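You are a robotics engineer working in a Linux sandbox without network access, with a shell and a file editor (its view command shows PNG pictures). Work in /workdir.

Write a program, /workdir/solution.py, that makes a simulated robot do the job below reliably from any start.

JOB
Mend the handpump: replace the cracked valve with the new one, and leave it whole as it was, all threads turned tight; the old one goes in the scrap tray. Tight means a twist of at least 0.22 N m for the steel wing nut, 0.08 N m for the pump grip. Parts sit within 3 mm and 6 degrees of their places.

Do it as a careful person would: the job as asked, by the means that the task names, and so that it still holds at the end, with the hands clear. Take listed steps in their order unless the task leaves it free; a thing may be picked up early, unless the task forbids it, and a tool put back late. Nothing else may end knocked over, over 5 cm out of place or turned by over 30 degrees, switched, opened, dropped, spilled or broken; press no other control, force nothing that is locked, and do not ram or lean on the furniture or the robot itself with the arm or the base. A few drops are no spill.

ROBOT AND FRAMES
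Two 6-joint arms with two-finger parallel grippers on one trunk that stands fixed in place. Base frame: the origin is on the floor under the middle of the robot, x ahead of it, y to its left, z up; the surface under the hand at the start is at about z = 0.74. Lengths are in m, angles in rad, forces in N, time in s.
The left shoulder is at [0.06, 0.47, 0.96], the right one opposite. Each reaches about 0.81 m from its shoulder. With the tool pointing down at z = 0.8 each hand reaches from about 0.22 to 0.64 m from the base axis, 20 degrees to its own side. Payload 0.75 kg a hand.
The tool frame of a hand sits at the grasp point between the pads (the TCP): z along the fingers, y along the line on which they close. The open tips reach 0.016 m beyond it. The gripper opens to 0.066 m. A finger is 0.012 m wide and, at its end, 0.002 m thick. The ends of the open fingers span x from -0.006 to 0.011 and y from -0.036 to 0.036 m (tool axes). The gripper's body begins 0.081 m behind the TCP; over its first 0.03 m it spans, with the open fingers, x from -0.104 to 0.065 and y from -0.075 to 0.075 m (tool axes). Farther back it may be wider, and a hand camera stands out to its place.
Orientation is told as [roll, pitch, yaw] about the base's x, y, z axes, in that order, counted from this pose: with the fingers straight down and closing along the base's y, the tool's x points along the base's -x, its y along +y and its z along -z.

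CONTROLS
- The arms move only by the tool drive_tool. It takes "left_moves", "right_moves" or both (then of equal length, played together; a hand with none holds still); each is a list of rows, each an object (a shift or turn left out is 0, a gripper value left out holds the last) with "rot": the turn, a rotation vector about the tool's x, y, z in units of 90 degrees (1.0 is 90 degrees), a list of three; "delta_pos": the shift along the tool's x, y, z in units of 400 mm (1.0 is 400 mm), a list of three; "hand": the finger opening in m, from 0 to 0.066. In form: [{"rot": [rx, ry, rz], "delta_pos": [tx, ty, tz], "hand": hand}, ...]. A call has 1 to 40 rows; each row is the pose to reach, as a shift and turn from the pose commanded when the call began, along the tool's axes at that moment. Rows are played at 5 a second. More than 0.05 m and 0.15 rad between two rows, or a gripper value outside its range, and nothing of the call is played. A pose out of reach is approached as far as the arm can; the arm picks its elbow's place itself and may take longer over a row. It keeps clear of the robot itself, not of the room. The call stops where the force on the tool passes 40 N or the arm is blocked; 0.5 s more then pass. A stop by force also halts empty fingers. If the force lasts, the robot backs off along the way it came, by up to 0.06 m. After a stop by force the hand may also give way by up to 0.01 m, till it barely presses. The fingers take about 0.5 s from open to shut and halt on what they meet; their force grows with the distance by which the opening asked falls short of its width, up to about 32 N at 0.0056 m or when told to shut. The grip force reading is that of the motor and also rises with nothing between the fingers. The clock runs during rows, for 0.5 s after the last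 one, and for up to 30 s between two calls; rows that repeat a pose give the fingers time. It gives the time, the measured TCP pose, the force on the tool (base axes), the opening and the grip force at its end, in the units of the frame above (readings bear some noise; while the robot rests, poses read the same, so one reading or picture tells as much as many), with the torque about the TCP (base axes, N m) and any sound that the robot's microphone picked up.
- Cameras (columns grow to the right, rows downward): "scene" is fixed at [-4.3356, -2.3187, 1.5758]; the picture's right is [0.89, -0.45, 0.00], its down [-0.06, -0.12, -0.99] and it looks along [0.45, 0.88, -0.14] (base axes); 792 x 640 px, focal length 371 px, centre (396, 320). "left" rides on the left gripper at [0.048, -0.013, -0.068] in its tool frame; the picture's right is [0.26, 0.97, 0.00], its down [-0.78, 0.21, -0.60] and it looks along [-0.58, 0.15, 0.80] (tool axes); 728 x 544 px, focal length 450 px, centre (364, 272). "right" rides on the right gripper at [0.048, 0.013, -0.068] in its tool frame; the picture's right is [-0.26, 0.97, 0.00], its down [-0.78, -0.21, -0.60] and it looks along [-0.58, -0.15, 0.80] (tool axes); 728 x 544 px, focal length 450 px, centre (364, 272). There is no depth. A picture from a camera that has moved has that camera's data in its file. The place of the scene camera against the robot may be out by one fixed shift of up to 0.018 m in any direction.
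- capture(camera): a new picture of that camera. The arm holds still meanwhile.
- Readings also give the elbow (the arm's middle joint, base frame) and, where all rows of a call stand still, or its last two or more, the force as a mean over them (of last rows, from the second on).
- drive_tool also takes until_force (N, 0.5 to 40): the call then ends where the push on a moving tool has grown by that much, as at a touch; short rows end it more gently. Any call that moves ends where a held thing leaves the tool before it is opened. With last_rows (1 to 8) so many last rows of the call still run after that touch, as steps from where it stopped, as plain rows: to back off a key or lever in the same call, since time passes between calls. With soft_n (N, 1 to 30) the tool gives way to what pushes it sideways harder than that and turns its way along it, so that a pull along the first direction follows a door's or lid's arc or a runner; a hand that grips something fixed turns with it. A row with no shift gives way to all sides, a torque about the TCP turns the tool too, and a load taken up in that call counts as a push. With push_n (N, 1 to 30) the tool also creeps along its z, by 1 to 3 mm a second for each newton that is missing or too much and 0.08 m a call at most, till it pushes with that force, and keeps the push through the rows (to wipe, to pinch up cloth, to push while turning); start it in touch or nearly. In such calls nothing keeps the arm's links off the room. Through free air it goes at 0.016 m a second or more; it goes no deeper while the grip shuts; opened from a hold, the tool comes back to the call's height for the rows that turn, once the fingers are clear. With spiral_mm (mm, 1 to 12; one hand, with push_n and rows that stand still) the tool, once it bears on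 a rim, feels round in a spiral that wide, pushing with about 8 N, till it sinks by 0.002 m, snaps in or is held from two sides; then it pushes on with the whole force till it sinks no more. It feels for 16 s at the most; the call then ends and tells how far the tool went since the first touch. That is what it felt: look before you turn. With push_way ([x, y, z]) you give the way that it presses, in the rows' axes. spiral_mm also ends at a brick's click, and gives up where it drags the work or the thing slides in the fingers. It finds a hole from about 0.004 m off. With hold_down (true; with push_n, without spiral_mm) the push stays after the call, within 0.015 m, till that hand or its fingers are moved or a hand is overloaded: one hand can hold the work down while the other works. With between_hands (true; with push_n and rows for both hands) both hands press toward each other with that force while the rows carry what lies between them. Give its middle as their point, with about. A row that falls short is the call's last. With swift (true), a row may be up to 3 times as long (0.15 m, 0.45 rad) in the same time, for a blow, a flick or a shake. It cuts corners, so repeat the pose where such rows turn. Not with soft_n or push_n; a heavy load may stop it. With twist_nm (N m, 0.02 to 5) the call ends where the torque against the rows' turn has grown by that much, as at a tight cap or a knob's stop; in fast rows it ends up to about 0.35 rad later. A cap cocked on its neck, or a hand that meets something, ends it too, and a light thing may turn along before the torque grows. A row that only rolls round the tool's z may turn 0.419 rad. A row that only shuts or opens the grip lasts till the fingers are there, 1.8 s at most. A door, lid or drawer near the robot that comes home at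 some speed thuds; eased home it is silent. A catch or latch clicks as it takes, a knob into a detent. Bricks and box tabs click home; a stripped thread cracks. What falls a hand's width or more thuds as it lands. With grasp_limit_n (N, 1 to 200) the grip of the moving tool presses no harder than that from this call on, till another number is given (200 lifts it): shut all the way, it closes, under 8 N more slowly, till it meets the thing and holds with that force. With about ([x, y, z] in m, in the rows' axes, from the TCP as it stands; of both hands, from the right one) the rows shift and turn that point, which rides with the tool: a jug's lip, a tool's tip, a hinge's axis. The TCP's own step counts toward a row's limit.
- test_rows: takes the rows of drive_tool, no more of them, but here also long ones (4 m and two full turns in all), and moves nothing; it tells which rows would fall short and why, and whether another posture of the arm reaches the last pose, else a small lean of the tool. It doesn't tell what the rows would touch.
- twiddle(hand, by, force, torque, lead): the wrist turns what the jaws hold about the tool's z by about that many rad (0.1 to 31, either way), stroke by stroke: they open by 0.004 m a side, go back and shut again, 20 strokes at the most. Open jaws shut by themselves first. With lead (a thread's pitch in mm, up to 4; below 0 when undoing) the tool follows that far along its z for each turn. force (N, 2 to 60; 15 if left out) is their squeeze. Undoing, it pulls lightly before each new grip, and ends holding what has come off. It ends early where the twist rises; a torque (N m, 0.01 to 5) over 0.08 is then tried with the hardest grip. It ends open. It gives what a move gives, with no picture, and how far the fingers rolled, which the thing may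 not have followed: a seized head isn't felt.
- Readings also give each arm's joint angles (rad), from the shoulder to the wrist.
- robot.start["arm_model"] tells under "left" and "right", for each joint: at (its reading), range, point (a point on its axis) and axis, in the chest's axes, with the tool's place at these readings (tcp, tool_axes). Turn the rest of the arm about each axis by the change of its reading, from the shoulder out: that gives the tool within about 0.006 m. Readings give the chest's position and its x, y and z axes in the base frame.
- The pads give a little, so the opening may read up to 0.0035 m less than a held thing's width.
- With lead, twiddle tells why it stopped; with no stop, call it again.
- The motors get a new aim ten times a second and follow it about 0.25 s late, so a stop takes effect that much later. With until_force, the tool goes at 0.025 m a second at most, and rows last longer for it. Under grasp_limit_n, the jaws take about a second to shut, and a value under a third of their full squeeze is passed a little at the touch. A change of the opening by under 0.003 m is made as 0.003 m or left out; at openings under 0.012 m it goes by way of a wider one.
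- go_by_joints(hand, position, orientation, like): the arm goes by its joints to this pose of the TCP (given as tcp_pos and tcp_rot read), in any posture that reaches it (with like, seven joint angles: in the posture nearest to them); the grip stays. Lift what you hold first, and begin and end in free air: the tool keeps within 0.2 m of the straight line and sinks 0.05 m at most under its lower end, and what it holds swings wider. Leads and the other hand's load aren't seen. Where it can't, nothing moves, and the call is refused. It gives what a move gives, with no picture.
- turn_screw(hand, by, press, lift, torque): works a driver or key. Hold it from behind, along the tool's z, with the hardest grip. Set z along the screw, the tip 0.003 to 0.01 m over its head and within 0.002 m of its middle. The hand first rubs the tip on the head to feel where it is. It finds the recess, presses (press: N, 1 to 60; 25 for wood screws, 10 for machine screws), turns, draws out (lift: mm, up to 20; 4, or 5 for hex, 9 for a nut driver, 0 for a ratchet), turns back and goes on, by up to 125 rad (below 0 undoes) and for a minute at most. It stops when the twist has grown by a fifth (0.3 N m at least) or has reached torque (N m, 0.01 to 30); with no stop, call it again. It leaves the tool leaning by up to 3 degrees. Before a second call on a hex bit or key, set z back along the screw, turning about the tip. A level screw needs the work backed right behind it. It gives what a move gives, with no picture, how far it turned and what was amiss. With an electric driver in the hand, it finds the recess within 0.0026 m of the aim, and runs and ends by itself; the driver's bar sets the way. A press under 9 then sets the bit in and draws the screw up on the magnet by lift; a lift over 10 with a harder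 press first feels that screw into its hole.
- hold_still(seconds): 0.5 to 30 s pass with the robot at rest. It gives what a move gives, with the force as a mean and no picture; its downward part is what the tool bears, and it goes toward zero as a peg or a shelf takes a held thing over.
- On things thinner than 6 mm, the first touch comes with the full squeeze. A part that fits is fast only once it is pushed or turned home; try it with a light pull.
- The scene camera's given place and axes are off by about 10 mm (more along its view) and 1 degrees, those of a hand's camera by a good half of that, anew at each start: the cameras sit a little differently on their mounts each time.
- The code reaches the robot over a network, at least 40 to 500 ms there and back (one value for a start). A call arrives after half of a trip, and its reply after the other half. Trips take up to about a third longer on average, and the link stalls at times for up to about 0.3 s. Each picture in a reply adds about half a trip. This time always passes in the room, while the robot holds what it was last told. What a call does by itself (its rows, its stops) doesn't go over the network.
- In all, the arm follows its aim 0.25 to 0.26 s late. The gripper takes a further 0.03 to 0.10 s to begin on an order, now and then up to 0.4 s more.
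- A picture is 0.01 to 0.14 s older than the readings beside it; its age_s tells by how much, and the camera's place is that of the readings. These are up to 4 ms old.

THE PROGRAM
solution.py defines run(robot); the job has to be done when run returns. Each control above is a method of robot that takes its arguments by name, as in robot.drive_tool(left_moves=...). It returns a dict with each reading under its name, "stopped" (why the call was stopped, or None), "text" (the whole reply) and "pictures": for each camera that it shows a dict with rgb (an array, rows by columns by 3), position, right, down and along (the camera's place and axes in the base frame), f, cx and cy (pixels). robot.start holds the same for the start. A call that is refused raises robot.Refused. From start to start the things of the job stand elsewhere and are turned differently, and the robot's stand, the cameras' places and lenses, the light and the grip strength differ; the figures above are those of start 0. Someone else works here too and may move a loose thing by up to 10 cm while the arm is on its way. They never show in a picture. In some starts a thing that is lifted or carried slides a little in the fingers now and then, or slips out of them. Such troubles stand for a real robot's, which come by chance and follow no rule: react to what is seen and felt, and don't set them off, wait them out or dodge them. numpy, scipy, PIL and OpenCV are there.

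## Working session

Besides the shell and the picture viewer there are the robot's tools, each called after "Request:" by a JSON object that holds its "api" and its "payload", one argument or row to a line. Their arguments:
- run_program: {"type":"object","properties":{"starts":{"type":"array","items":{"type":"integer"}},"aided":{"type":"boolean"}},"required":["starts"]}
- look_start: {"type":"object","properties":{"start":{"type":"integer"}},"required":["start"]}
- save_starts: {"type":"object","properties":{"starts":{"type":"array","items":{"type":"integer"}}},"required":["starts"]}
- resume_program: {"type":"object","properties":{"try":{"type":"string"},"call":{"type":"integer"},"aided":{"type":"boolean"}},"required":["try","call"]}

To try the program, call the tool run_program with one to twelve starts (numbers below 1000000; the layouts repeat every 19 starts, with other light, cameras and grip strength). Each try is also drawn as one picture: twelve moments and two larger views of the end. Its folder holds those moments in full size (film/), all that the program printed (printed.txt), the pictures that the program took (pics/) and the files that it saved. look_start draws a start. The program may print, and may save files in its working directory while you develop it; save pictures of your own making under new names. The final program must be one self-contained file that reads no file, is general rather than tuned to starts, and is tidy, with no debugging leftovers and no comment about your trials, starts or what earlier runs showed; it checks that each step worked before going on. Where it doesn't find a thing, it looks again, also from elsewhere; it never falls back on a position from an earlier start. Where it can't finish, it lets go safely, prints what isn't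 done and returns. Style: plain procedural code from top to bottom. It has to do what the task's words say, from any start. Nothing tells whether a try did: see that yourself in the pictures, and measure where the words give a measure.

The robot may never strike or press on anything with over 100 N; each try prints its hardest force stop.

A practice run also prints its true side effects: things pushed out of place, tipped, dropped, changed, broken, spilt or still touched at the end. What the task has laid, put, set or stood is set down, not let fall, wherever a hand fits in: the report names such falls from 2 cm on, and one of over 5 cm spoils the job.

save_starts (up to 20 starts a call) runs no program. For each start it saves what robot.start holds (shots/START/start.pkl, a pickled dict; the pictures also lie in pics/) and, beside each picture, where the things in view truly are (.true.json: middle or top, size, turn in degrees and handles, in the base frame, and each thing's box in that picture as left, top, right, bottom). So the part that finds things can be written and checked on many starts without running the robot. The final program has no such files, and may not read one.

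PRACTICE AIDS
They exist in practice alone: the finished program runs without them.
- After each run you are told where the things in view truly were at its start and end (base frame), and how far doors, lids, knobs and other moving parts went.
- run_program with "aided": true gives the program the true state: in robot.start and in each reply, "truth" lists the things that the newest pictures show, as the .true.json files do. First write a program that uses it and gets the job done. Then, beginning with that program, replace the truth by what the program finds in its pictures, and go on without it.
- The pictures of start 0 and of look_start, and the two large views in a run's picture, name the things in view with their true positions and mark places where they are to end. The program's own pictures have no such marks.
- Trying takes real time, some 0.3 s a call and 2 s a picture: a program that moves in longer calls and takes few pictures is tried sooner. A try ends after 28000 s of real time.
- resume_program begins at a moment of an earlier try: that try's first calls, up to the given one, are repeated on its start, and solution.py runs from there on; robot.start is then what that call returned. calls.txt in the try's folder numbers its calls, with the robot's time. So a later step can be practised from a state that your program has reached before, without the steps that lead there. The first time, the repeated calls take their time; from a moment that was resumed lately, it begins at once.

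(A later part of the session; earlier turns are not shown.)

```bash
cd /workdir; cat dev/p45_paths.py dev/p50_calib.py
```

```text
# ---------------------------------------------------------------- keeping clear of things

WORK_AREA = (0.78, -0.42)  # farther ahead or to the right, where other things may stand, the hands keep high


def hand_solids(arm, gap):
    """What the hand takes up, in the tool's frame."""
    side = np.sign(arm["mount"][1, 3])
    solids = [block((-0.029, -0.076, -0.105), (0.027, 0.076, -0.081), "black"),
              block((0.02, 0.013 * side - 0.012, -0.088), (0.065, 0.013 * side + 0.012, -0.065), "black"),
              block((-0.104, -0.023, -0.135), (-0.055, 0.023, -0.09), "black"),
              block((-0.055, -0.02, -0.14), (0.025, 0.02, -0.1), "black"),
              drum((0, 0, -0.22), (0, 0, -0.14), 0.044, "black")]
    for way in (-1, 1):
        ys = sorted([way * (gap / 2 + 0.004), way * (gap / 2 + 0.03)])
        solids += [finger_piece(gap, way, 0.0, 0.062), block((-0.029, ys[0], -0.081), (0.03, ys[1], -0.0455), "black")]
    return solids


def new_thing(solids, at=None):
    return dict(solids=solids, skin=skin(solids), at=at, holder=None, in_hand=None)


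def place_of(thing):
    """A thing's pose, or None if it is not known."""
    return hand_at(thing["holder"]) @ thing["in_hand"] if thing["holder"] else thing["at"]


def note_place(thing, at):
    if thing["holder"]:
        thing["in_hand"] = inverse(hand_at(thing["holder"])) @ at
    else:
        thing["at"] = at


def held_by(arm):
    return [thing for thing in arm["things"].values() if thing["holder"] is arm]


def count_as_held(arm, names):
    for name in names:
        thing = arm["things"][name]
        thing.update(holder=arm, in_hand=inverse(hand_at(arm)) @ thing["at"])
    arm["width"] = arm["gap"]


def count_as_let_go(arm):
    for thing in held_by(arm):
        thing.update(at=place_of(thing), holder=None)
    arm["load"] = 0.0


def at_home(things, name, within=0.003):
    at = place_of(things[name])
    return at is not None and np.linalg.norm(at[:3, 3] - HOMES[name]) < within and not things[name]["holder"]


def clearance_test(arm, gap, without=()):
    """A function that tells how much room the forearm, the hand and its load have at given joint angles."""
    other = arm["other"]
    cloud = np.vstack([apply(hand_at(other), skin(hand_solids(other, other["gap"]), 0.02))] +
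                      [apply(place_of(thing), thing["skin"]) for name, thing in arm["things"].items()
                       if place_of(thing) is not None and thing["holder"] is not arm and name not in without])
    solids = hand_solids(arm, gap)
    for thing in held_by(arm):
        solids += moved(thing["solids"], thing["in_hand"])
    corners, tall = skin(solids, 0.05), cloud[cloud[:, 2] > 0.08][::3]

    def room(joints):
        tool, points, _ = chain(arm, joints + arm["offsets"])
        hand = arm["base"] @ tool
        local = apply(inverse(hand), cloud)
        near = ((local > corners.min(0) - 0.03) & (local < corners.max(0) + 0.03)).all(1)
        x, y, z = apply(tool, corners).T
        heights = apply(hand, corners)[:, 2] - arm["floor"]
        forearm = [drum(*apply(arm["base"], points[2:4]), 0.04, "black")]
        beyond = np.maximum(np.minimum(WORK_AREA[0] - x, y - WORK_AREA[1]), z - BENCH_HEIGHT - 0.28)
        return min(0.03, distance_to(solids, local[near]), distance_to(forearm, tall), beyond.min(),
                   heights[corners[:, 2] < -0.04].min(), heights.min() + 0.015)

    return room


def raised(arm, hand, height):
    """Joint angles for the pose at another height, drawn in towards the shoulder as far as need be."""
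    inward = -np.array([np.cos(bearing(arm, hand[:3, 3])), np.sin(bearing(arm, hand[:3, 3])), 0])
    for back in np.arange(0, 0.2, 0.01):
        joints = joints_for(arm, pose((height - hand[2, 3]) * UP + back * inward) @ hand)
        if joints is not None:
            return joints
    return None


def rows_between(arm, start, end, pace):
    """A smooth run of joint angles from one posture to another."""
    marks = [hand_at(arm, start + share * (end - start)) for share in np.linspace(0, 1, 5)]
    shift, angle = 4 * np.max([apart(a, b) for a, b in zip(marks, marks[1:])], axis=0)
    count = int(np.ceil(max(shift / 0.03, angle / 0.105, np.abs(end - start).max() / 0.16, 0.1) / pace))
    return [start + share * (end - start) for share in eased(count)]


def route(arm, goal, without):
    """The quickest way with room to a posture, by way of postures above and beside its two ends."""
    room = clearance_test(arm, max(arm["gap"], arm["grip"]), without)
    marks = [arm["joints"], goal]
    ends, rooms = [hand_at(arm, mark) for mark in marks], [room(mark) for mark in marks]
    top = max(end[2, 3] for end in ends)
    for end in ends:
        marks += [raised(arm, end, top + more) for more in (0.0, 0.03, 0.06, 0.1, 0.15, 0.2, 0.26)]
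        marks += [raised(arm, pose([x, y, 0]) @ end, height) for x, y in ((-0.06, 0), (0.06, 0), (0, -0.06), (0, 0.06))
                  for height in (end[2, 3] + 0.01, top + 0.06, top + 0.15)]
    marks = [mark for mark in marks if mark is not None]
    hands = [hand_at(arm, mark) for mark in marks]

    def length(one, other):
        return max(np.linalg.norm((hands[one] - hands[other])[:3, 3]) / 0.03, np.abs(marks[one] - marks[other]).max() / 0.13)

    def lack_of_room(one, other):
        lack = 0.0
        for share in sorted(np.linspace(1, 0, int(2.5 * length(one, other)) + 1, endpoint=False), key=lambda s: 7 * s % 1):
            joints = marks[one] + share * (marks[other] - marks[one])
            here, away = room(joints), np.array([apart(hand_at(arm, joints), end)[0] for end in ends])
            if here < min(0.006, *(rooms + 0.03 * away - 0.003)):
                return np.inf
            lack = max(lack, min(0.02, *(rooms + 0.12 * away - 0.003)) - here)
        return lack

    queue, reached = [(0.0, 0.0, 0, 0, 0.0)], {}
    while queue and 1 not in reached:
        estimate, cost, mark, before, lack = heapq.heappop(queue)
        if mark in reached or estimate == np.inf:
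            continue
        if lack < 0:
            lack = lack_of_room(before, mark)
            heapq.heappush(queue, (estimate + 800 * lack, cost + 800 * lack, mark, before, lack))
            continue
        reached[mark] = before, lack
        for other in set(range(len(marks))) - set(reached):
            further = cost + length(mark, other) + 1.5
            heapq.heappush(queue, (further + length(other, 1), further, other, mark, -1.0))
    if 1 not in reached:
        raise Trouble(f"there is no free way for the {arm['side']} arm")
    path, mark = [], 1
    while mark:
        before, lack = reached[mark]
        path, mark = rows_between(arm, marks[before], marks[mark], 0.6 if lack > 0.003 else 1.0) + path, before
        note("   leg", hands[mark][:3, 3], round(lack, 4))  #dev
    return path


def go(arm, hand, without=()):
    """Go to a pose, round whatever stands in the way."""
    for _ in range(2):
        if send(arm, follow(arm, route(arm, reach_for(arm, hand), without))):
            return
    raise Trouble(f"the {arm['side']} arm was stopped on its way")


def make_way(arm):
    """Draw the arm back to its own side."""
    rest = arm["base"] @ pose([0.3, 0.47 * np.sign(arm["shoulder"][1]), 1.1], tool_axes(0, 0))
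    if apart(hand_at(arm), rest)[0] > 0.06:
        go(arm, rest)


def ease_of(arm, joints):
    """Above zero where the joints keep well within their ranges."""
    return min((joints - JOINT_LOW - [0, 0, 0.12, 0, 0, 0]).min(), (JOINT_HIGH - joints).min(), joints[4] - 0.3)


def best_of(arm, options, gap, without=(), wanted=0.012):
    """Of options (cost, hand poses, ...), the best one whose poses are all in reach and clear of things.

    Its cost is raised for lack of room. None if there is no such option.
    """
    room, best = clearance_test(arm, gap, without), None
    for option in sorted(options, key=lambda option: option[0]):
        if best and option[0] >= best[0]:
            break
        postures = [joints_for(arm, hand) for hand in option[1]]
        ease = min(-1 if joints is None else ease_of(arm, joints) for joints in postures)
        least = min(room(joints) for joints in postures) if ease > 0 else 0
        cost = option[0] + 100 * max(wanted - least, 0) + 2 * max(0.15 - ease, 0)
        if least > 0.001 and (not best or cost < best[0]):
            best = (cost,) + option[1:]
    return best


# ---------------------------------------------------------------- looking, and learning the arms' errors

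def look(arm):
    """A new picture from the hand's camera, with where the joints and the fingers are."""
    picture = arm["robot"].capture(camera=arm["side"])["pictures"][arm["side"]]
    arm["joints"] = refined(arm, arm["joints"], given_camera(picture) @ inverse(arm["given_mount"]), 0.02)
    view = prepare(picture)
    view.update(joints=arm["joints"], gap=arm["gap"], camera=hand_at(arm) @ arm["mount"])
    keep(arm, view)  #dev
    return view


def scenery(arm, view, without=()):
    """Whatever else is known, as something that can hide a thing or lie behind it."""
    other = arm["other"]
    solids = BENCH + moved(fingers(view["gap"]), view["camera"] @ inverse(arm["mount"]), HIDES)
    if np.linalg.norm(hand_at(other)[:2, 3]) < 0.3:
        solids += moved(hand_solids(other, other["gap"]), hand_at(other), HIDES)
    for name, thing in arm["things"].items():
        if name not in without and place_of(thing) is not None:
            solids += moved(thing["solids"], place_of(thing), HIDES)
    return solids


def learn_mount(arm, views):
    """Find the camera's place on the hand from the fingers in its pictures. Tells in how many it did."""
    nominal, results = arm["mount"], []
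    for view in views:
        for start in [nominal] + results:
            motion, share, count, _ = fit(view, fingers(view["gap"]), start, start[:3, 3], [0.01] * 3 + [0.006] * 3,
                                          reaches=(60, 30, 12, 5, 3))
            note("mount", share, count, (inverse(motion) @ start - nominal)[:3, 3] * 1000)  #dev
            if share > 0.8 and count > 100:
                results.append(inverse(motion) @ start)
                break
    if results:
        arm["mount"] = pose(np.mean(results, axis=0)[:3, 3], Rotation.from_matrix(np.array(results)[:, :3, :3]).mean().as_matrix())
    return len(results)


def blue_of(view):
    return view["tint"][..., 0] > 0.08


def aim_by_blue(view, solids, camera, hiding):
    """Turn the camera so that the model's blue covers the picture's. Returns it and how well the two agree."""
    cell, margin = 8, 14
    wide = dict(view, centre=view["centre"] + margin * cell, size=view["size"] + 2 * margin * cell)
    model = stuff_map(wide, solids, camera, cell) == STUFFS.index("blue")
    free = np.isin(stuff_map(view, hiding, camera, cell), [STUFFS.index("room"), STUFFS.index("wood")])
    seen = cv2.resize(blue_of(view).astype(np.float32), free.shape[::-1], interpolation=cv2.INTER_AREA)
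    score = cv2.matchTemplate(model.astype(np.float32), ((2 * seen - 1) * free).astype(np.float32), cv2.TM_CCORR)
    shift = (np.array(np.unravel_index(score.argmax(), score.shape))[::-1] - margin) * cell
    rays = rays_through(view, camera, [view["centre"], view["centre"] + shift])
    return pose(camera[:3, 3], turn(np.cross(*rays)) @ camera[:3, :3]), score.max() / max(model.sum(), 1)


def sight_pump(arm, view, rough=False, without=()):
    """Fit the pump in a picture and, if it fits, learn the camera's place and the arm's errors from it."""
    names = [name for name in ("base", "cage") + STACKED if at_home(arm["things"], name) and name not in without]
    solids = sum((moved(arm["things"][name]["solids"], place_of(arm["things"][name])) for name in names), [])
    if rough:
        view["camera"] = aim_by_blue(view, solids, view["camera"], scenery(arm, view, arm["things"]))[0]
    motion, share, count, covariance = fit(
        view, solids, view["camera"], view["camera"][:3, 3], [0.1] * 3 + [0.02] * 3 if rough else [0.02] * 3 + [0.004] * 3,
        (24, 16, 8, 4, 3) if rough else (8, 4, 3), scenery(arm, view, names))
    camera = inverse(motion) @ view["camera"]
    note("sight", round(share, 2), count, "off", (camera - hand_at(arm) @ arm["mount"])[:3, 3] * 1000, np.degrees(apart(camera, hand_at(arm) @ arm["mount"])[1]).round(2))  #dev
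    if share < 0.6 or count < 120:
        view["camera"] = hand_at(arm, view["joints"]) @ arm["mount"]
        return False
    _, points, axes = chain(arm, view["joints"])
    place = apply(inverse(arm["base"]), camera[:3, 3])
    rates = np.vstack([arm["base"][:3, :3] @ axes.T, arm["base"][:3, :3] @ np.cross(axes, place - points).T])
    covariance = 2 * covariance + 0.0005 ** 2 * rates @ rates.T + np.diag([0.0005 ** 2] * 3 + [0.0001 ** 2] * 3)
    arm["sightings"].append((view["joints"], camera, np.linalg.inv(np.linalg.cholesky(covariance))))
    learn_errors(arm)
    view["camera"] = camera
    return True


def learn_errors(arm):
    """Fit the joints' offsets and the base's place to all sightings of the pump."""
    first = arm.setdefault("first_base", arm["base"])
    mount = arm.setdefault("first_mount", arm["mount"])
    pivot = apply(first, arm["shoulder"])
    spread = np.r_[np.radians([1, 0.6, 0.6, 4, 2, 4]), np.radians([0.5, 0.5]), arm["base_doubt"], 0.01,
                   np.radians([0.1] * 3), [0.0002] * 3]

    def install(values):
        values = values * spread
        arm["offsets"] = values[:6]
        arm["base"] = about(pivot, values[6:9], values[9:12]) @ first
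        arm["mount"] = about((0, 0, 0), values[12:15], values[15:]) @ mount

    def misses(values):
        install(values)
        out = [values]
        for joints, camera, weight in arm["sightings"]:
            model = hand_at(arm, joints) @ arm["mount"]
            miss = weight @ np.r_[turn_vector(model[:3, :3] @ camera[:3, :3].T), (model - camera)[:3, 3]]
            out.append(miss / (1 + miss @ miss / 25) ** 0.25)
        return np.concatenate(out)

    arm["errors"] = least_squares(misses, arm.get("errors", np.zeros(len(spread))), max_nfev=12, xtol=1e-4).x
    install(arm["errors"])


def watching(arm, target, axes, distance):
    """The hand's pose that has the target near the middle of its picture, a little away from the fingers."""
    return pose(target - axes @ apply(arm["mount"], distance * unit([0, -0.1, 1])), axes)


def look_at(arm, target, distance, lean=0.0, swing=0.0, spin=0.0):
    """Take a picture of a place, as nearly as can be with this lean and swung this far round it."""
    target, options = np.asarray(target, float), []
    wanted = bearing(arm, target) + swing
    hiding = [solid for thing in arm["things"].values() if thing["holder"] is None and thing["at"] is not None
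              for solid in moved(thing["solids"], thing["at"])]
    for farther in (1.0, 1.2, 1.5):
        for more in np.radians(np.arange(-30, 61, 10)):
            for aside in np.radians(np.arange(-105, 106, 15)):
                hand = watching(arm, target, tool_axes(wanted + aside, lean + more, spin), distance * farther)
                options.append((abs(more) + 0.4 * abs(aside) + 1.5 * (farther - 1), [hand]))
    eyes = np.array([apply(option[1][0], arm["mount"][:3, 3]) for option in options])
    start = target + 0.1 * unit(eyes - target)
    blocked = [cast(hiding, a, unit(b - a)[None])[1][0] >= 0 if option[0] < 1.0 else True
               for a, b, option in zip(start, eyes, options)]
    best = best_of(arm, [(cost + 0.8 * hidden, hands) for (cost, hands), hidden in zip(options, blocked)], OPEN, wanted=0.025)
    if best is None:
        return None
    if not held_by(arm):
        arm["grip"] = OPEN
    go(arm, best[1][0])
    return look(arm)




def learn_camera(arm):
    """Find the camera's place on the hand, with the fingers against the bench."""
    for y in (0.3, 0.15, 0.0):
        look_from = watching(arm, apply(arm["base"], [0.42, y * np.sign(arm["shoulder"][1]), BENCH_HEIGHT]),
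                             tool_axes(yaw_of(arm["base"]) - 0.5 * np.sign(arm["shoulder"][1]), -0.35), 0.42)
        go(arm, look_from)
        views = [look(arm)]
        for gap in (0.045, 0.025):
            set_grip(arm, gap)
            views.append(look(arm))
        arm["grip"] = OPEN
        if learn_mount(arm, views):
            return
    raise Trouble(f"the {arm['side']} camera does not show its fingers")


def blue_middle(arm, view, height, usable=True):
    """The middle of what is blue over the bench, taken to be at this height. None if there is too little of it."""
    eye = view["camera"][:3, 3]
    rays = rays_through(view, view["camera"], np.argwhere(blue_of(view) & usable)[:, ::-1])
    rays = rays[rays[:, 2] < -0.15]
    spots = eye + rays * (height - eye[2]) / rays[:, 2:]
    x, y, _ = apply(inverse(arm["base"]), spots).T
    spots = spots[(x > 0.2) & (x < WORK_AREA[0]) & (y > WORK_AREA[1] + 0.1)]
    return np.median(spots, axis=0) if len(spots) > 1200 else None


def find_pump(arm):
    """Find the pump on the bench. From then on, poses are counted from it."""
    things, first = arm["things"], arm["base"]
    solids = sum((things[name]["solids"] for name in ("base",) + STACKED), [])
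    for swing in (0.0, 0.7, -0.7):
        for y in (0.2, -0.05, 0.45):
            view = look_at(arm, [0.47, y, 0.1], 0.36, -0.1, swing)
            middle = blue_middle(arm, view, 0.11) if view else None
            if middle is None:
                continue
            hiding, hand = scenery(arm, view, things), inverse(first) @ hand_at(arm)
            bases = [inverse(spun(yaw, middle * [1, 1, 0])) @ first for yaw in np.radians(np.arange(0, 360, 15))]
            scores = [aim_by_blue(view, solids, base @ hand @ arm["mount"], moved(hiding, base @ inverse(first)))[1]
                      for base in bases]
            note("pump", middle, np.round(scores, 2))  #dev
            for best in np.argsort(scores)[::-1][:4]:
                arm["base"] = arm["other"]["base"] = bases[best]
                view["camera"] = hand_at(arm) @ arm["mount"]
                if sight_pump(arm, view, True):
                    return
            arm["base"] = arm["other"]["base"] = first
    raise Trouble("the pump is not to be found")


def learn_arm(arm, tour):
    """Look at the pump from several sides (distance, lean, swing, spin) till the arm's errors are known."""
    for spare in (0.0, 0.25):
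        for distance, lean, swing, spin in tour:
            view = look_at(arm, 0.12 * UP, distance, lean, swing + spare, spin)
            if view:
                sight_pump(arm, view, len(arm["sightings"]) < 4) or sight_pump(arm, view, True)
            arm["floor"] = (ABOVE_ALL, ABOVE_ALL, 0.03, 0.0)[min(len(arm["sightings"]), 3)]
        if len(arm["sightings"]) >= max(len(tour) - 1, 3):
            note("offsets", arm["side"], np.degrees(arm["offsets"]), arm["errors"], inverse(arm["base"])[:3, 3])  #dev
            return
    raise Trouble(f"the {arm['side']} camera does not make out the pump")
```

```bash
cd /workdir; cat dev/p60_things.py dev/p65_carry.py
```

```text
# ---------------------------------------------------------------- finding things

STANDING = [0.004, 0.004, 0.1, 0.004, 0.004, 0.0005]  # how far a fit may turn and shift a thing that stands level
IN_FINGERS = [0.08, 0.08, 0.05, 0.003, 0.003, 0.002]
ANY_WAY = [0.1, 0.1, 0.1, 0.005, 0.005, 0.005]


def refit(arm, view, name, at, spread, reaches=(10, 5, 3), without=()):
    """Fit a thing that is about at this pose. Returns its pose and the share of its edges that match."""
    solids, behind = arm["things"][name]["solids"], scenery(arm, view, [name, *without])
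    pivot = apply(at, arm["things"][name]["skin"].mean(0))
    motion, share, count, _ = fit(view, moved(solids, at), view["camera"], pivot, spread, reaches, behind, 3.0)
    miss = tint_miss(view, moved(solids, motion @ at), view["camera"], behind)
    note("refit", name, round(share, 2), count, round(float(miss), 2), (motion @ at)[:3, 3] * 1000, "yaw", np.degrees(yaw_of(motion @ at)).round(1), "moved", (motion @ at - at)[:3, 3] * 1000, np.degrees(turn_vector(motion[:3, :3])))  #dev
    return motion @ at, share * (count > 45 and miss < 0.25)


def best_fit(arm, view, name, guesses, spread, reaches=(10, 5, 3), least=0.6, without=()):
    """Note where a thing is, if it fits the picture from one of the guesses. Tells whether it does."""
    at, share = None, 0.0
    for guess in guesses:
        if share < 0.75:
            at, share = max((at, share), refit(arm, view, name, guess, spread, reaches, without), key=lambda r: r[1])
    if share >= least:
        note_place(arm["things"][name], at)
    return share >= least


def open_bench(arm, view, without):
    """The pixels that no known thing takes up."""
    cells = stuff_map(view, scenery(arm, view, without), view["camera"], 8) == STUFFS.index("wood")
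    cells = cv2.erode(cells.astype(np.uint8), np.ones((2, 2), np.uint8))
    return cv2.resize(cells, tuple(int(n) for n in view["size"]), interpolation=cv2.INTER_NEAREST)


def tray_guesses(arm, view):
    """Poses of grey patches on the bench that have the size of the tray."""
    usable = open_bench(arm, view, ["tray"])
    tint = view["tint"][..., 0]
    grey = (tint > np.percentile(tint[usable > 0], 30) + 0.11) & (usable > 0)
    cell, corner = 0.002, view["camera"][:3, 3] * [1, 1, 0] + [-0.6, -0.6, 0.02]
    grid = corner + cell * np.dstack(np.meshgrid(np.arange(600), np.arange(600)) + (np.zeros((600, 600)),))
    plan = cv2.remap(grey.astype(np.uint8), project(view, view["camera"], grid).clip(-9, 9999).astype(np.float32), None,
                     cv2.INTER_NEAREST)
    plan = cv2.morphologyEx(cv2.morphologyEx(plan, cv2.MORPH_OPEN, np.ones((3, 3))), cv2.MORPH_CLOSE, np.ones((7, 7)))
    guesses = []
    for outline in cv2.findContours(plan, cv2.RETR_EXTERNAL, cv2.CHAIN_APPROX_SIMPLE)[0]:
        middle, sides, angle = cv2.minAreaRect(outline)
        if 0.085 < cell * min(sides) < 0.15 and 0.11 < cell * max(sides) < 0.18:
            guesses += [spun(np.radians(angle + more), [*(corner[:2] + cell * np.array(middle)), 0]) for more in (0, 90)]
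    return guesses


def spot(arm, view, name, middle, radius):
    """Look for a thing that stands on the bench within this far of a place. Tells whether it is found."""
    thing = arm["things"][name]
    known = [] if thing["at"] is None else [spun(yaw_of(thing["at"]), thing["at"][:3, 3] * [1, 1, 0])]
    spread = STANDING[:5] + [arm["height_doubt"]]
    if best_fit(arm, view, name, known, spread, least=0.68):
        return True
    if name == "tray":
        return best_fit(arm, view, name, tray_guesses(arm, view), spread, (20, 10, 5, 3))
    yaws = np.radians(np.arange(0, 180, 12)) if name in NUTS else [yaw_of(known[0]) if known else 0.0]
    guesses = likely_places(view, thing["solids"], view["camera"], [spun(yaw) for yaw in yaws], np.asarray(middle), radius,
                            open_bench(arm, view, [name]))
    return best_fit(arm, view, name, guesses, spread, (6, 4, 3), least=0.62)


def bench_places(arm):
    """Places from which the arm can search its part of the bench."""
    left = np.sign(arm["shoulder"][1])
    places = [(0.36, 0.0), (0.56, -0.12), (0.56, 0.12), (0.35, 0.22 * left), (0.56, 0.36 * left), (0.35, 0.45 * left)]
    return [apply(arm["base"], [x, y, BENCH_HEIGHT]) * [1, 1, 0] for x, y in places if y > WORK_AREA[1] + 0.1]


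def find(arm, name):
    """Find a thing on the bench: round about where it was, then with both arms all over the bench."""
    thing = arm["things"][name]
    plan = [] if thing["at"] is None else [(arm, thing["at"][:3, 3] * [1, 1, 0], swing) for swing in (0.0, 0.9, -0.9)]
    for swing in (0.0, 0.8, -0.8):
        plan += [(one, place, swing) for one in (arm, arm["other"]) for place in bench_places(one)]
    for looker, place, swing in plan:
        make_way(looker["other"])
        view = look_at(looker, place, 0.28, -0.15, swing)
        if view and spot(looker, view, name, place, 0.2):
            return
        if view:
            thing["at"] = None
    raise Trouble(f"the {name} is not to be found")


def on_bench(thing):
    return thing["at"] is None or thing["at"][2, 3] < 0.012


def see_on_rod(arm, view, name):
    """Note a nut's height and turn on its rod. Tells whether it is there."""
    thing = arm["things"][name]
    spread = [0.01, 0.01, 0.2, 0.0007, 0.0007, 0.001]
    known = [] if on_bench(thing) else [spun(yaw_of(thing["at"]), [*HOMES[name][:2], thing["at"][2, 3]])]
    if best_fit(arm, view, name, known, spread, least=0.68):
        return True
    rests = [spun(yaw, (COVER_TOP + height) * UP) for yaw in np.radians(np.arange(0, 180, 12)) for height in (0.001, 0.006)]
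    guesses = likely_places(view, thing["solids"], view["camera"], rests, HOMES[name], 0.001, 1.0)
    return best_fit(arm, view, name, known + guesses, spread, (6, 4, 3), least=0.5)


def see_in_pump(arm, view, name):
    """Note how a part sits in the pump. Tells whether it is there."""
    sight_pump(arm, view, without=[name])
    if name in NUTS:
        return see_on_rod(arm, view, name)
    home = spun(yaw_of(arm["things"][name]["at"]), HOMES[name])
    cocked = [about(HOMES[name] + 0.018 * way, 0.25 * np.cross(way, -UP), -0.002 * way) @ home
              for way in (turn(angle * UP)[:, 0] for angle in np.arange(6) * np.pi / 3)]
    return (best_fit(arm, view, name, [home], [0.02, 0.02, 0.01, 0.002, 0.002, 0.001])
            or best_fit(arm, view, name, cocked + [above(home, 0.007)], ANY_WAY))


def find_in_pump(arm, name):
    """Look whether a part is in the pump."""
    make_way(arm["other"])
    for swing in (0.0, 0.6, -0.6):
        view = look_at(arm, HOMES[name], 0.2, 0.0, swing)
        if view and see_in_pump(arm, view, name):
            return True
    return False


# ---------------------------------------------------------------- carrying the small parts

LEANS = np.radians([0, 7, 14, 21, 28, 35, 42])
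HOVER = 0.045
NUDGES = 0.001 * np.array([(0, 0, 0), (0, 0, 0), (1, 0, 0), (-1, 0, 0), (0, 1, 0), (0, -1, 0),
                           (1.5, 1.5, 0), (-1.5, -1.5, 0), (1.5, -1.5, 0), (-1.5, 1.5, 0)])


def grasps_of(name, lean):
    """The hand's poses, in a part's own frame, from which it can be taken with this lean."""
    azimuths = [90, -90, 70, -70, 110, -110] if name in NUTS else np.arange(-180, 180, 10)
    height = GRIPS[name]["height"] + 0.004 * np.sin(lean)
    return [tips_at(height * UP, tool_axes(np.radians(azimuth), lean)) for azimuth in azimuths]


def awkwardness(arm, hand):
    """A cost for leaning the hand and for turning it away from the arm's own direction."""
    return np.arccos(np.clip(-hand[2, 2], -1, 1)) + 0.1 * abs(wrap(heading(-hand[:3, 0]) - bearing(arm, hand[:3, 3])))


def way_to_take(arm, name, at, leans):
    """The best way to take a part at a pose: (cost, [hand, hand above it]), or None. Leans come with their costs."""
    last = arm["things"][name].get("grasp")
    options = [(cost + awkwardness(arm, at @ grasp) + (0 if last is None else 0.3 * (apart(grasp, last)[1] > 0.1))
                + (abs(grasp[1, 1]) if name in NUTS else 0), [at @ grasp, above(at @ grasp, HOVER)])
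               for lean, cost in leans.items() for grasp in grasps_of(name, lean)]
    return best_of(arm, options, GRIPS[name]["opening"], [name])


def leans_for(arm, name, place):
    """The leans with which a part can be set down at a place, with their costs."""
    leans = {}
    for lean in LEANS:
        turns = np.radians([0, 45, 90, 135]) if name in NUTS else [0.0]
        ways = [way_to_take(arm, name, spun(yaw, place), {lean: 0.0}) for yaw in turns]
        if any(ways):
            leans[lean] = min(way[0] for way in ways if way) - lean
    return leans


def take(arm, name, leans):
    """Pick a part up, after a last look at it from close by."""
    thing = arm["things"][name]
    make_way(arm["other"])
    for _ in range(3):
        way = way_to_take(arm, name, thing["at"], leans)
        if way is None:
            raise Slipped(f"the {arm['side']} hand cannot get at the {name}")
        grasp, before = inverse(thing["at"]) @ way[1][0], thing["at"]
        arm["grip"] = GRIPS[name]["opening"]
        go(arm, way[1][1])
        view = look(arm)
        if not (spot(arm, view, name, before[:3, 3], 0.05) if on_bench(thing) else see_in_pump(arm, view, name)):
            raise Slipped(f"the {name} is not where it was")
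        if apart(before, thing["at"])[0] < 0.008 and (name not in NUTS or apart(before, thing["at"])[1] < 0.2):
            break
    hand = (thing["at"] if name in NUTS else pose(thing["at"][:3, 3], before[:3, :3])) @ grasp
    glide(arm, hand, 0.003, glide(arm, above(hand, 0.008), 0.01))
    set_grip(arm, 0.0)
    if abs(arm["gap"] - GRIPS[name]["width"]) > 0.004:
        set_grip(arm, GRIPS[name]["opening"], 1)
        glide(arm, above(hand, HOVER), 0.012)
        raise Slipped(f"the fingers missed the {name}")
    count_as_held(arm, [name])
    thing["grasp"], thing["in_hand"][1, 3] = grasp, inverse(grasp)[1, 3]
    glide(arm, above(hand, 0.03), 0.008)


def see_in_hand(arm, view, name):
    """Measure how a part sits in the fingers."""
    at = place_of(arm["things"][name])
    guesses = [at] + [about(hand_at(arm)[:3, 3], way * 0.25 * hand_at(arm)[:3, 1]) @ at for way in (-1, 1)]
    return best_fit(arm, view, name, guesses, IN_FINGERS, (16, 8, 4, 3), least=0.5)


def way_to_put(arm, name, place, height=HOVER):
    """The best pose for a held part, upright at a place, or None."""
    thing = arm["things"][name]
    options = []
    for yaw in np.radians(np.arange(-180, 180, 10)):
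        hand = spun(yaw, place) @ inverse(thing["in_hand"])
        cost = awkwardness(arm, hand) + (abs(yaw) if name == "cage" and place[2] > SEAT_FLOOR else 0)
        options.append((cost, [above(hand, min(height, 0.02)), above(hand, HOVER)], spun(yaw, place)))
    way = best_of(arm, options, arm["gap"] + 0.012, ["new valve"] if name == "cage" else [])
    return None if way is None else way[2]


def bring_over(arm, name, place, height):
    """Carry a held part, upright, to a height above a place. Returns the pose that it is to have there."""
    at = way_to_put(arm, name, place, height)
    if at is None:
        raise Slipped(f"the {name} cannot be put there as it is held")
    go(arm, above(at @ inverse(arm["things"][name]["in_hand"]), height))
    return at


def let_go(arm, name):
    count_as_let_go(arm)
    set_grip(arm, GRIPS[name]["opening"])
    glide(arm, above(hand_at(arm), HOVER), 0.012)


def lower(arm, name, at):
    """Stand a held part at a pose that it hangs over."""
    thing = arm["things"][name]
    hand = at @ inverse(thing["in_hand"])
    glide(arm, above(hand, -0.001), 0.003, glide(arm, above(hand, 0.008), 0.01))
    let_go(arm, name)
    thing["at"] = spun(yaw_of(thing["at"]), [*thing["at"][:2, 3], at[2, 3]])


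def set_down(arm, name, place):
    """Stand a held part on the bench, and see that it stands."""
    at = bring_over(arm, name, place, HOVER)
    see_in_hand(arm, look(arm), name)
    lower(arm, name, at)
    if not spot(arm, look(arm), name, place, 0.05):
        raise Slipped(f"the {name} does not stand where it was put")


def fit_in(arm, name, place, rim):
    """Lower a held part into its narrow place in the pump. Where it misses, it stays `rim` higher and is tried again."""
    thing = arm["things"][name]
    at = bring_over(arm, name, place, rim + (0.018 if name == "cage" else 0.012))
    for nudge in NUDGES:
        view = look(arm)
        sight_pump(arm, view)
        see_in_hand(arm, view, name)
        hand = pose(nudge) @ at @ inverse(thing["in_hand"])
        lead = glide(arm, above(hand, rim + 0.006), 0.003)
        for height in (0.003, 0.001):
            lead = glide(arm, above(hand, rim + height), 0.002, lead)
        glide(arm, above(hand, rim - 0.005), 0.002, lead)
        note("in", name, place_of(thing)[:3, 3] * 1000)  #dev
        if place_of(thing)[2, 3] < place[2] + rim - 0.002:
            glide(arm, above(hand, -0.0005), 0.003, lead)
            let_go(arm, name)
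            thing["at"] = at
            return
        glide(arm, above(hand, rim + 0.012), 0.005)
    glide(arm, above(hand, HOVER), 0.008)
    set_down(arm, name, free_place([arm], name))
    raise Slipped(f"the {name} does not go into its place")


def free_place(arms, name):
    """A place on the bench that is clear of all things and in easy reach: before the pump, or between two arms."""
    arm = arms[0]
    wanted = np.array([-0.19, 0.1]) if len(arms) == 1 else apply(arm["base"], [0.31, 0.0, BENCH_HEIGHT])[:2]
    cloud = np.vstack([apply(place_of(thing), thing["skin"])[::5, :2] for other, thing in arm["things"].items()
                       if other != name and place_of(thing) is not None])
    steps = np.arange(-0.25, 0.251, 0.01)
    shifts = sorted(np.dstack(np.meshgrid(steps, steps)).reshape(-1, 2), key=np.linalg.norm)
    for farthest in (0.56, 0.6, 0.65):
        for place in np.c_[wanted + shifts, np.zeros(len(shifts))]:
            world = apply(inverse(arm["base"]), place)
            reaches = [np.linalg.norm((world - one["shoulder"])[:2]) for one in arms]
            in_the_way = np.linalg.norm(place) < 0.17 or (place[1] > 0.09 and place[0] > -0.17)
            if (world[0] > 0.28 and 0.23 < min(reaches) and max(reaches) < farthest and not in_the_way
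                    and np.linalg.norm(cloud - place[:2], axis=1).min() > 0.055):
                return place
    raise Trouble(f"there is no room on the bench for the {name}")


def fetch(arm, name, place):
    """Get a part into the hand so that it can be put at a place; by way of the bench, where need be."""
    thing = arm["things"][name]
    if thing["holder"] is arm and way_to_put(arm, name, place) is not None:
        return
    leans = leans_for(arm, name, place)
    for one in (arm, arm["other"]):
        may_take = not thing["holder"] and (on_bench(thing) or one["side"] == "left")
        if may_take and one is arm and way_to_take(arm, name, thing["at"], leans):
            break
        if may_take or thing["holder"] is one:
            between = free_place([arm] if one is arm and arm["side"] == "left" else [arm, arm["other"]], name)
            leans_between = leans_for(one, name, between)
            if may_take and way_to_take(one, name, thing["at"], leans_between):
                take(one, name, leans_between)
            if thing["holder"] is one:
                set_down(one, name, between)
                break
    take(arm, name, leans)
```

```bash
cd /workdir; cat dev/p70_nuts.py dev/p72_stack.py
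```

```text
# ---------------------------------------------------------------- the wing nuts
# The half open fingers work a nut like a fork: down on either side of its wings, round, up and back.

PITCH = 0.00125
FREE_HEIGHT = 0.0074  # how far a nut has risen when its thread has run out
FORK_GAP = 0.026
FORK_PLAY = np.radians(50)  # how far the fork turns before it meets the wings
ROLL_LIMIT = 2.85


def fork_at(name, axes, height):
    return pose(HOMES[name] + (0.016 + height) * UP - (FINGER_END - 0.008) * axes[:, 2], axes)


def rolled(joints, roll):
    return np.r_[joints[:5], roll]


def fork_axes(arm, name):
    """The hand's axes, as upright as reach and the pump's grip allow, for working a nut all the way round."""
    room, best = clearance_test(arm, FORK_GAP, [name, "cover", "base"]), (np.inf, None)
    for lean in np.radians(np.arange(0, 25, 2)):
        for aside in np.radians(np.arange(-90, 91, 15)) if lean else [0.0]:
            axes = tool_axes(bearing(arm, HOMES[name]) + aside, lean)
            postures = [joints_for(arm, fork_at(name, axes, height)) for height in (0.0, 0.03)]
            if lean < best[0] and all(joints is not None and ease_of(arm, joints) > 0 for joints in postures):
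                least = min(room(rolled(postures[0], roll)) for roll in np.linspace(-3, 3, 19))
                cost = lean + 40 * max(0.006 - least, 0) + max(0.15 - ease_of(arm, postures[1]), 0)
                best = min(best, (cost, axes), key=lambda option: option[0])
    note("fork", name, best[0], None if best[1] is None else (np.degrees(np.arccos(-best[1][2, 2])), np.degrees(heading(-best[1][:, 0]))))  #dev
    if best[1] is None:
        raise Trouble(f"the hand cannot get at the {name}")
    return best[1]


def risen(arm, name):
    return arm["things"][name]["at"][2, 3] - COVER_TOP


def raise_fork(arm, name, axes, roll=None):
    """Bring the fork over a nut, clear of its wings."""
    joints = reach_for(arm, fork_at(name, axes, risen(arm, name) + 0.022))
    arm["grip"] = FORK_GAP
    if apart(hand_at(arm, rolled(arm["joints"], joints[5])), hand_at(arm, joints))[0] > 0.03:
        go(arm, hand_at(arm, joints))
    else:
        send(arm, follow(arm, [rolled(joints, arm["joints"][5] - 0.12 * arm["pressing"])] * 2))
    arm["pressing"] = 0
    if roll is not None:
        send(arm, follow(arm, [rolled(joints, roll)]))


def stroke(arm, name, axes, angle, step=0.41, **options):
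    """Turn a nut by half a turn at most (anticlockwise above zero). Ends pressing on it; returns how far it turned."""
    thing, way = arm["things"][name], np.sign(angle)
    low, high = (reach_for(arm, fork_at(name, axes, risen(arm, name) + more)) for more in (0.0, 0.02))
    across = low[5] + wrap(yaw_of(thing["at"]) + np.pi / 2 - yaw_of(hand_at(arm, low)), np.pi)
    starts = [start for start in across + np.pi * np.arange(-2, 3) if abs(start) < ROLL_LIMIT]
    start = min(starts, key=lambda roll: max(way * roll + FORK_PLAY + abs(angle) - ROLL_LIMIT, 0) + 0.01 * abs(roll - arm["joints"][5]))
    end = np.clip(start + way * FORK_PLAY + angle, -ROLL_LIMIT, ROLL_LIMIT)
    now = arm["joints"][5] - 0.12 * arm["pressing"]
    back = [rolled(high, roll) for roll in np.linspace(now, start, 2 + int(abs(now - start) / 0.41))]
    touch = start + way * (FORK_PLAY - 0.2)
    path = back + [rolled(low, roll) for roll in (start, (start + touch) / 2, touch)]
    turning = [rolled(low, roll) for roll in np.linspace(touch, end, 2 + int(abs(end - touch) / step))[1:]]
    if options:
        done = send(arm, follow(arm, path)) and send(arm, follow(arm, turning), **options)
    else:
        done = send(arm, follow(arm, path + turning))
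    arm["pressing"] = way
    turned = way * max(way * (arm["joints"][5] - start) - FORK_PLAY, 0)
    height = np.clip(risen(arm, name) + PITCH * turned / (2 * np.pi), 0, FREE_HEIGHT)
    thing["at"] = spun(yaw_of(thing["at"]) + turned, HOMES[name] + height * UP)
    note("stroke", name, np.degrees(turned).round(), "height", height * 1000, "twist", twist_of(arm), done)  #dev
    return turned


def twist_of(arm):
    """The torque with which the hand turns what it presses on."""
    return abs(arm["torque"] @ chain(arm, arm["joints"])[0][:3, 2])


def check_nut(arm, name, axes):
    """Look at a nut from just above it, or else from farther off."""
    raise_fork(arm, name, axes)
    if not see_in_pump(arm, look(arm), name):
        if not find_in_pump(arm, name):
            raise Slipped(f"the {name} is not on its rod")
        raise_fork(arm, name, axes)


def spin_nut(arm, name, axes, angle):
    """Turn a nut by about this angle, in quick strokes."""
    way, left_to_turn = np.sign(angle), abs(angle)
    while left_to_turn > 0.3:
        step = 0.2 if way > 0 and risen(arm, name) < 0.0004 else 0.41
        left_to_turn -= max(way * stroke(arm, name, axes, way * min(left_to_turn, np.pi), step), 0.3)


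def unscrew(arm, name, leans):
    """Run a nut off its thread, and leave its wings so that the hand can take it."""
    axes = fork_axes(arm, name)
    check_nut(arm, name, axes)
    for _ in range(4):
        spin_nut(arm, name, axes, 2 * np.pi * max(FREE_HEIGHT - risen(arm, name), 0) / PITCH + np.pi)
        check_nut(arm, name, axes)
        if risen(arm, name) > FREE_HEIGHT - 0.0008:
            break
    at = arm["things"][name]["at"]
    ways = {more: way_to_take(arm, name, at @ spun(more), leans) for more in np.radians([0, *range(30, 180, 15)])}
    spin_nut(arm, name, axes, min(ways, key=lambda more: ways[more][0] + 0.1 * (more > 0) if ways[more] else np.inf))
    raise_fork(arm, name, axes)


def run_down(arm, name, height):
    """Screw a nut down till it is this far above the cover."""
    axes = fork_axes(arm, name)
    check_nut(arm, name, axes)
    for _ in range(5):
        angle = 2 * np.pi * (risen(arm, name) - height) / PITCH
        if angle < 0.8:
            return
        spin_nut(arm, name, axes, -angle if angle < 3 * np.pi else np.pi * -np.floor(angle / np.pi - 1.5))
        check_nut(arm, name, axes)
    raise Trouble(f"the {name} does not run down its thread")


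# ---------------------------------------------------------------- the pump's upper part
# Barrel, head, cover and plunger are lifted as one stack, by the barrel and from the side.

SIDE_GRASP = pose([0, 0, 0.095], tool_axes(np.radians(-80), np.radians(75))) @ pose([0, 0, -0.005])
BARREL_WIDTH = 0.0565
PLUNGER_DROP = 0.018  # how far the plunger sinks once it is off the cage
LIFTED = 0.152  # the barrel's foot is then above the rods
ON_BENCH = -SEAT_FLOOR


def backed(hand, distance):
    """A side grasp's pose, drawn back level."""
    return pose(-distance * unit(hand[:3, 2] * [1, 1, 0]) + 0.05 * distance * UP) @ hand


def stack_park(arm):
    """The pose on the bench at which the stack can be left."""
    options = []
    for x in np.arange(-0.1, 0.07, 0.02):
        for y in (0.23, 0.25, 0.27):
            for yaw in np.radians([0, 10, 20, 30, 40]):
                at = spun(yaw, [x, y, ON_BENCH])
                hand = at @ SIDE_GRASP
                options.append((0.5 * yaw + abs(x) + 3 * y, [above(hand, 0.01), above(backed(hand, 0.12), 0.01),
                                                             above(hand, LIFTED - ON_BENCH)], at))
    best = best_of(arm, options, BARREL_WIDTH)
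    if best is None:
        raise Trouble("there is no room on the bench for the pump's upper part")
    return best[2]


def see_stack(arm, view):
    """Note how barrel, cover and grip stand. Tells whether they are there."""
    things = arm["things"]
    before = things["barrel"]["at"]
    if not best_fit(arm, view, "barrel", [before], STANDING, (12, 6, 3)):
        return False
    for name in ("cover", "grip"):
        things[name]["at"] = things["barrel"]["at"] @ inverse(before) @ things[name]["at"]
    at = things["barrel"]["at"]
    riding = [above(at, 0.021)] + [at @ about(HOMES[name], [-0.175 * np.sign(HOMES[name][1]), 0, 0]) for name in NUTS]
    if not (best_fit(arm, view, "cover", [things["cover"]["at"], at], [0.01, 0.01, 0.1, 0.004, 0.004, 0.001], (14, 8, 4, 3))
            or best_fit(arm, view, "cover", riding, ANY_WAY, (14, 8, 4, 3))):
        return False
    turned = [things["grip"]["at"] @ spun(yaw) for yaw in (0.0, 0.3, -0.3, 0.6, -0.6)]
    best_fit(arm, view, "grip", turned, [0.01, 0.01, 0.1, 0.004, 0.004, 0.001], (14, 8, 4, 3))
    return True


def cover_miss(things):
    """How far the cover's holes are from those of the head."""
    holes = [HOMES[name] for name in NUTS]
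    return np.linalg.norm(apply(place_of(things["cover"]), holes) - apply(place_of(things["barrel"]), holes), axis=1).max()


def square_cover(arm):
    """Take the cover by one end and lay it true on the head."""
    things = arm["things"]
    at, goal = things["cover"]["at"], things["barrel"]["at"]
    grasps = [tips_at([0, y, 0.152], tool_axes(azimuth, lean)) for y in (-0.055, 0.055)
              for azimuth in (-np.pi / 2, np.pi / 2) for lean in LEANS]
    way = best_of(arm, [(awkwardness(arm, at @ grasp), [at @ grasp, above(at @ grasp, HOVER), goal @ grasp], grasp)
                        for grasp in grasps], 0.062, ["cover", "barrel", "base"], wanted=0.006)
    if way is None:
        raise Trouble("the hand cannot get at the cover")
    arm["grip"] = 0.062
    go(arm, way[1][1])
    glide(arm, way[1][0], 0.008)
    set_grip(arm, 0.0)
    hand = goal @ inverse(at) @ pose(at[:3, 0] * ((hand_at(arm) - way[1][0])[:3, 3] @ -at[:3, 0])) @ pose(hand_at(arm)[:3, 3], way[1][0][:3, :3])
    riding = max(apply(at, HOMES[name])[2] for name in NUTS) - apply(goal, COVER_TOP * UP)[2]
    lead = glide(arm, above(hand, max(riding, 0.0) + 0.001), 0.002)
    lead = glide(arm, above(hand, max(riding, 0.0) + 0.0005), 0.002, lead)
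    glide(arm, hand, 0.003, lead)
    set_grip(arm, 0.062)
    things["cover"]["at"] = goal
    glide(arm, above(hand, HOVER), 0.012)


def square_grip(arm):
    """Turn the pump's grip back to how it stood, by shutting the fingers on it."""
    grip = arm["things"]["grip"]
    grasps = [tips_at(0.206 * UP, tool_axes(azimuth, lean)) for azimuth in (0, np.pi) for lean in LEANS]
    way = best_of(arm, [(awkwardness(arm, grasp), [grasp, above(grasp, HOVER)]) for grasp in grasps], 0.05)
    if way and abs(wrap(yaw_of(grip["at"]), np.pi)) > np.radians(3.5):
        arm["grip"] = 0.05
        go(arm, way[1][1])
        glide(arm, way[1][0], 0.008)
        set_grip(arm, 0.018)
        set_grip(arm, 0.05)
        grip["at"] = np.eye(4)
        glide(arm, way[1][1], 0.012)


def grasp_stack(arm):
    things = arm["things"]
    hand = things["barrel"]["at"] @ SIDE_GRASP
    arm["grip"] = OPEN
    go(arm, above(backed(hand, 0.12), 0.01))
    lead = glide(arm, backed(hand, 0.05), 0.012)
    glide(arm, hand, 0.005, lead)
    set_grip(arm, 0.0)
    if abs(arm["gap"] - BARREL_WIDTH) > 0.004:
        leave_stack(arm)
        raise Slipped("the fingers missed the barrel")
    count_as_held(arm, STACKED)
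    arm["load"] = 1.0


def leave_stack(arm):
    hand = hand_at(arm)
    set_grip(arm, OPEN)
    glide(arm, backed(hand, 0.05), 0.008)
    glide(arm, above(backed(hand, 0.12), 0.01), 0.015)


def move_stack(arm, at, step, lead=None):
    """Take the held stack to a pose, slowly enough for the loose cover to stay put."""
    return glide(arm, at @ inverse(arm["things"]["barrel"]["in_hand"]), step, lead)


def release_stack(arm, at):
    """Let the stack down the last bit to where it is to stand, and draw the hand back."""
    things = arm["things"]
    move_stack(arm, above(at, 0.004), 0.004)
    arm["load"] = 0.0
    glide(arm, above(hand_at(arm), at[2, 3] - place_of(things["barrel"])[2, 3]), 0.002)
    count_as_let_go(arm)
    motion = at @ inverse(things["barrel"]["at"])
    for name in STACKED:
        things[name]["at"] = motion @ things[name]["at"]
    leave_stack(arm)


def lift_off_stack(arm):
    things = arm["things"]
    park = stack_park(arm)
    grasp_stack(arm)
    move_stack(arm, pose(0.06 * UP), 0.005)
    things["grip"]["in_hand"] = things["grip"]["in_hand"] @ pose(-PLUNGER_DROP * UP)
    move_stack(arm, pose(LIFTED * UP), 0.008)
    move_stack(arm, above(park, LIFTED - ON_BENCH), 0.005)
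    move_stack(arm, above(park, 0.012), 0.01)
    release_stack(arm, park)


def check_stack(arm):
    """Look at the standing stack, and see that its cover lies true."""
    things = arm["things"]
    on_rods, seen = at_home(things, "barrel", 0.01), False
    for swing in (0.0, 0.5, -0.5, 0.0, 0.9, -0.9):
        view = look_at(arm, apply(things["barrel"]["at"], 0.13 * UP), 0.24, 0.1, swing)
        if view and on_rods:
            sight_pump(arm, view, without=["cover", "grip"])
        if view and see_stack(arm, view):
            note("cover miss", cover_miss(things))  #dev
            if cover_miss(things) < (0.0025 if on_rods else 0.0012):
                return
            square_cover(arm)
            seen = True
    raise Trouble("the cover does not lie true" if seen else "the pump's upper part is not to be found")


def watch_stack(arm, swings):
    """Have the other arm's camera measure, from two sides, how the held stack hangs over the rods."""
    things, other = arm["things"], arm["other"]
    at = place_of(things["barrel"])
    pivot, total, pull = apply(at, 0.135 * UP), np.diag(1 / np.square(ANY_WAY)), np.zeros(6)
    for swing in swings:
        view = look_at(other, 0.1 * UP, 0.28, 0.4, swing)
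        if view and any(sight_pump(other, view, rough) for rough in (False, True)):
            motion, share, _, covariance = fit(view, moved(things["barrel"]["solids"], at), view["camera"], pivot, ANY_WAY,
                                               (16, 8, 4, 3), scenery(other, view, ["barrel"]), 3.0)
            along = np.r_[0, 0, 0, 0.01 * (pivot - view["camera"][:3, 3])]
            information = np.linalg.inv(covariance + np.outer(along, along)) * (share > 0.5)
            note("watch", round(share, 2), view["camera"][:3, 3], (apply(motion, pivot) - pivot) * 1000, np.degrees(turn_vector(motion[:3, :3])))  #dev
            total, pull = total + information, pull + information @ np.r_[turn_vector(motion[:3, :3]), apply(motion, pivot) - pivot]
    state = np.linalg.solve(total, pull)
    for name in STACKED:
        note_place(things[name], about(pivot, state[:3], state[3:]) @ place_of(things[name]))
    note_stack(things)  #dev


def note_stack(things):  #dev
    at = place_of(things["barrel"])  #dev
    note("stack head", apply(at, 0.135 * UP) * 1000, "foot", apply(at, 0.035 * UP) * 1000, np.degrees(turn_vector(at[:3, :3])))  #dev


def lower_stack(arm, goal, heights):
    """Let the stack down by way of these heights. Tells whether it got to the last one."""
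    lead = None
    for height in heights[:-1]:
        lead = move_stack(arm, above(goal, height), 0.002, lead)
        note_stack(arm["things"])  #dev
    move_stack(arm, above(goal, heights[-1]), 0.002, lead)
    note_stack(arm["things"])  #dev
    return place_of(arm["things"]["barrel"])[2, 3] < heights[-1] + 0.003


def put_back_stack(arm):
    things = arm["things"]
    park, swings = things["barrel"]["at"], [-0.55, 0.55]
    grasp_stack(arm)
    move_stack(arm, above(park, 0.02), 0.005)
    move_stack(arm, above(park, LIFTED - ON_BENCH), 0.01)
    move_stack(arm, pose(LIFTED * UP), 0.005)
    move_stack(arm, pose(0.066 * UP), 0.008)
    for x, y, yaw in [(0, 0, 0), (0, 0, 0), (1, 0, 0), (-1, 0, 0), (0, 1, 0), (0, -1, 0), (0, 0, 1), (0, 0, -1)]:
        watch_stack(arm, swings)
        swings.reverse()
        goal = spun(0.025 * yaw, [0.0015 * x, 0.0015 * y, 0])
        if lower_stack(arm, goal, (0.058, 0.052, 0.048, 0.037)) and lower_stack(arm, np.eye(4), (0.022,)):
            break
        move_stack(arm, above(goal, 0.066), 0.004)
    else:
        raise Trouble("the pump's upper part does not go down the rods")
    things["grip"]["in_hand"] = things["grip"]["in_hand"] @ pose(PLUNGER_DROP * UP)
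    release_stack(arm, np.eye(4))
    make_way(arm["other"])
```

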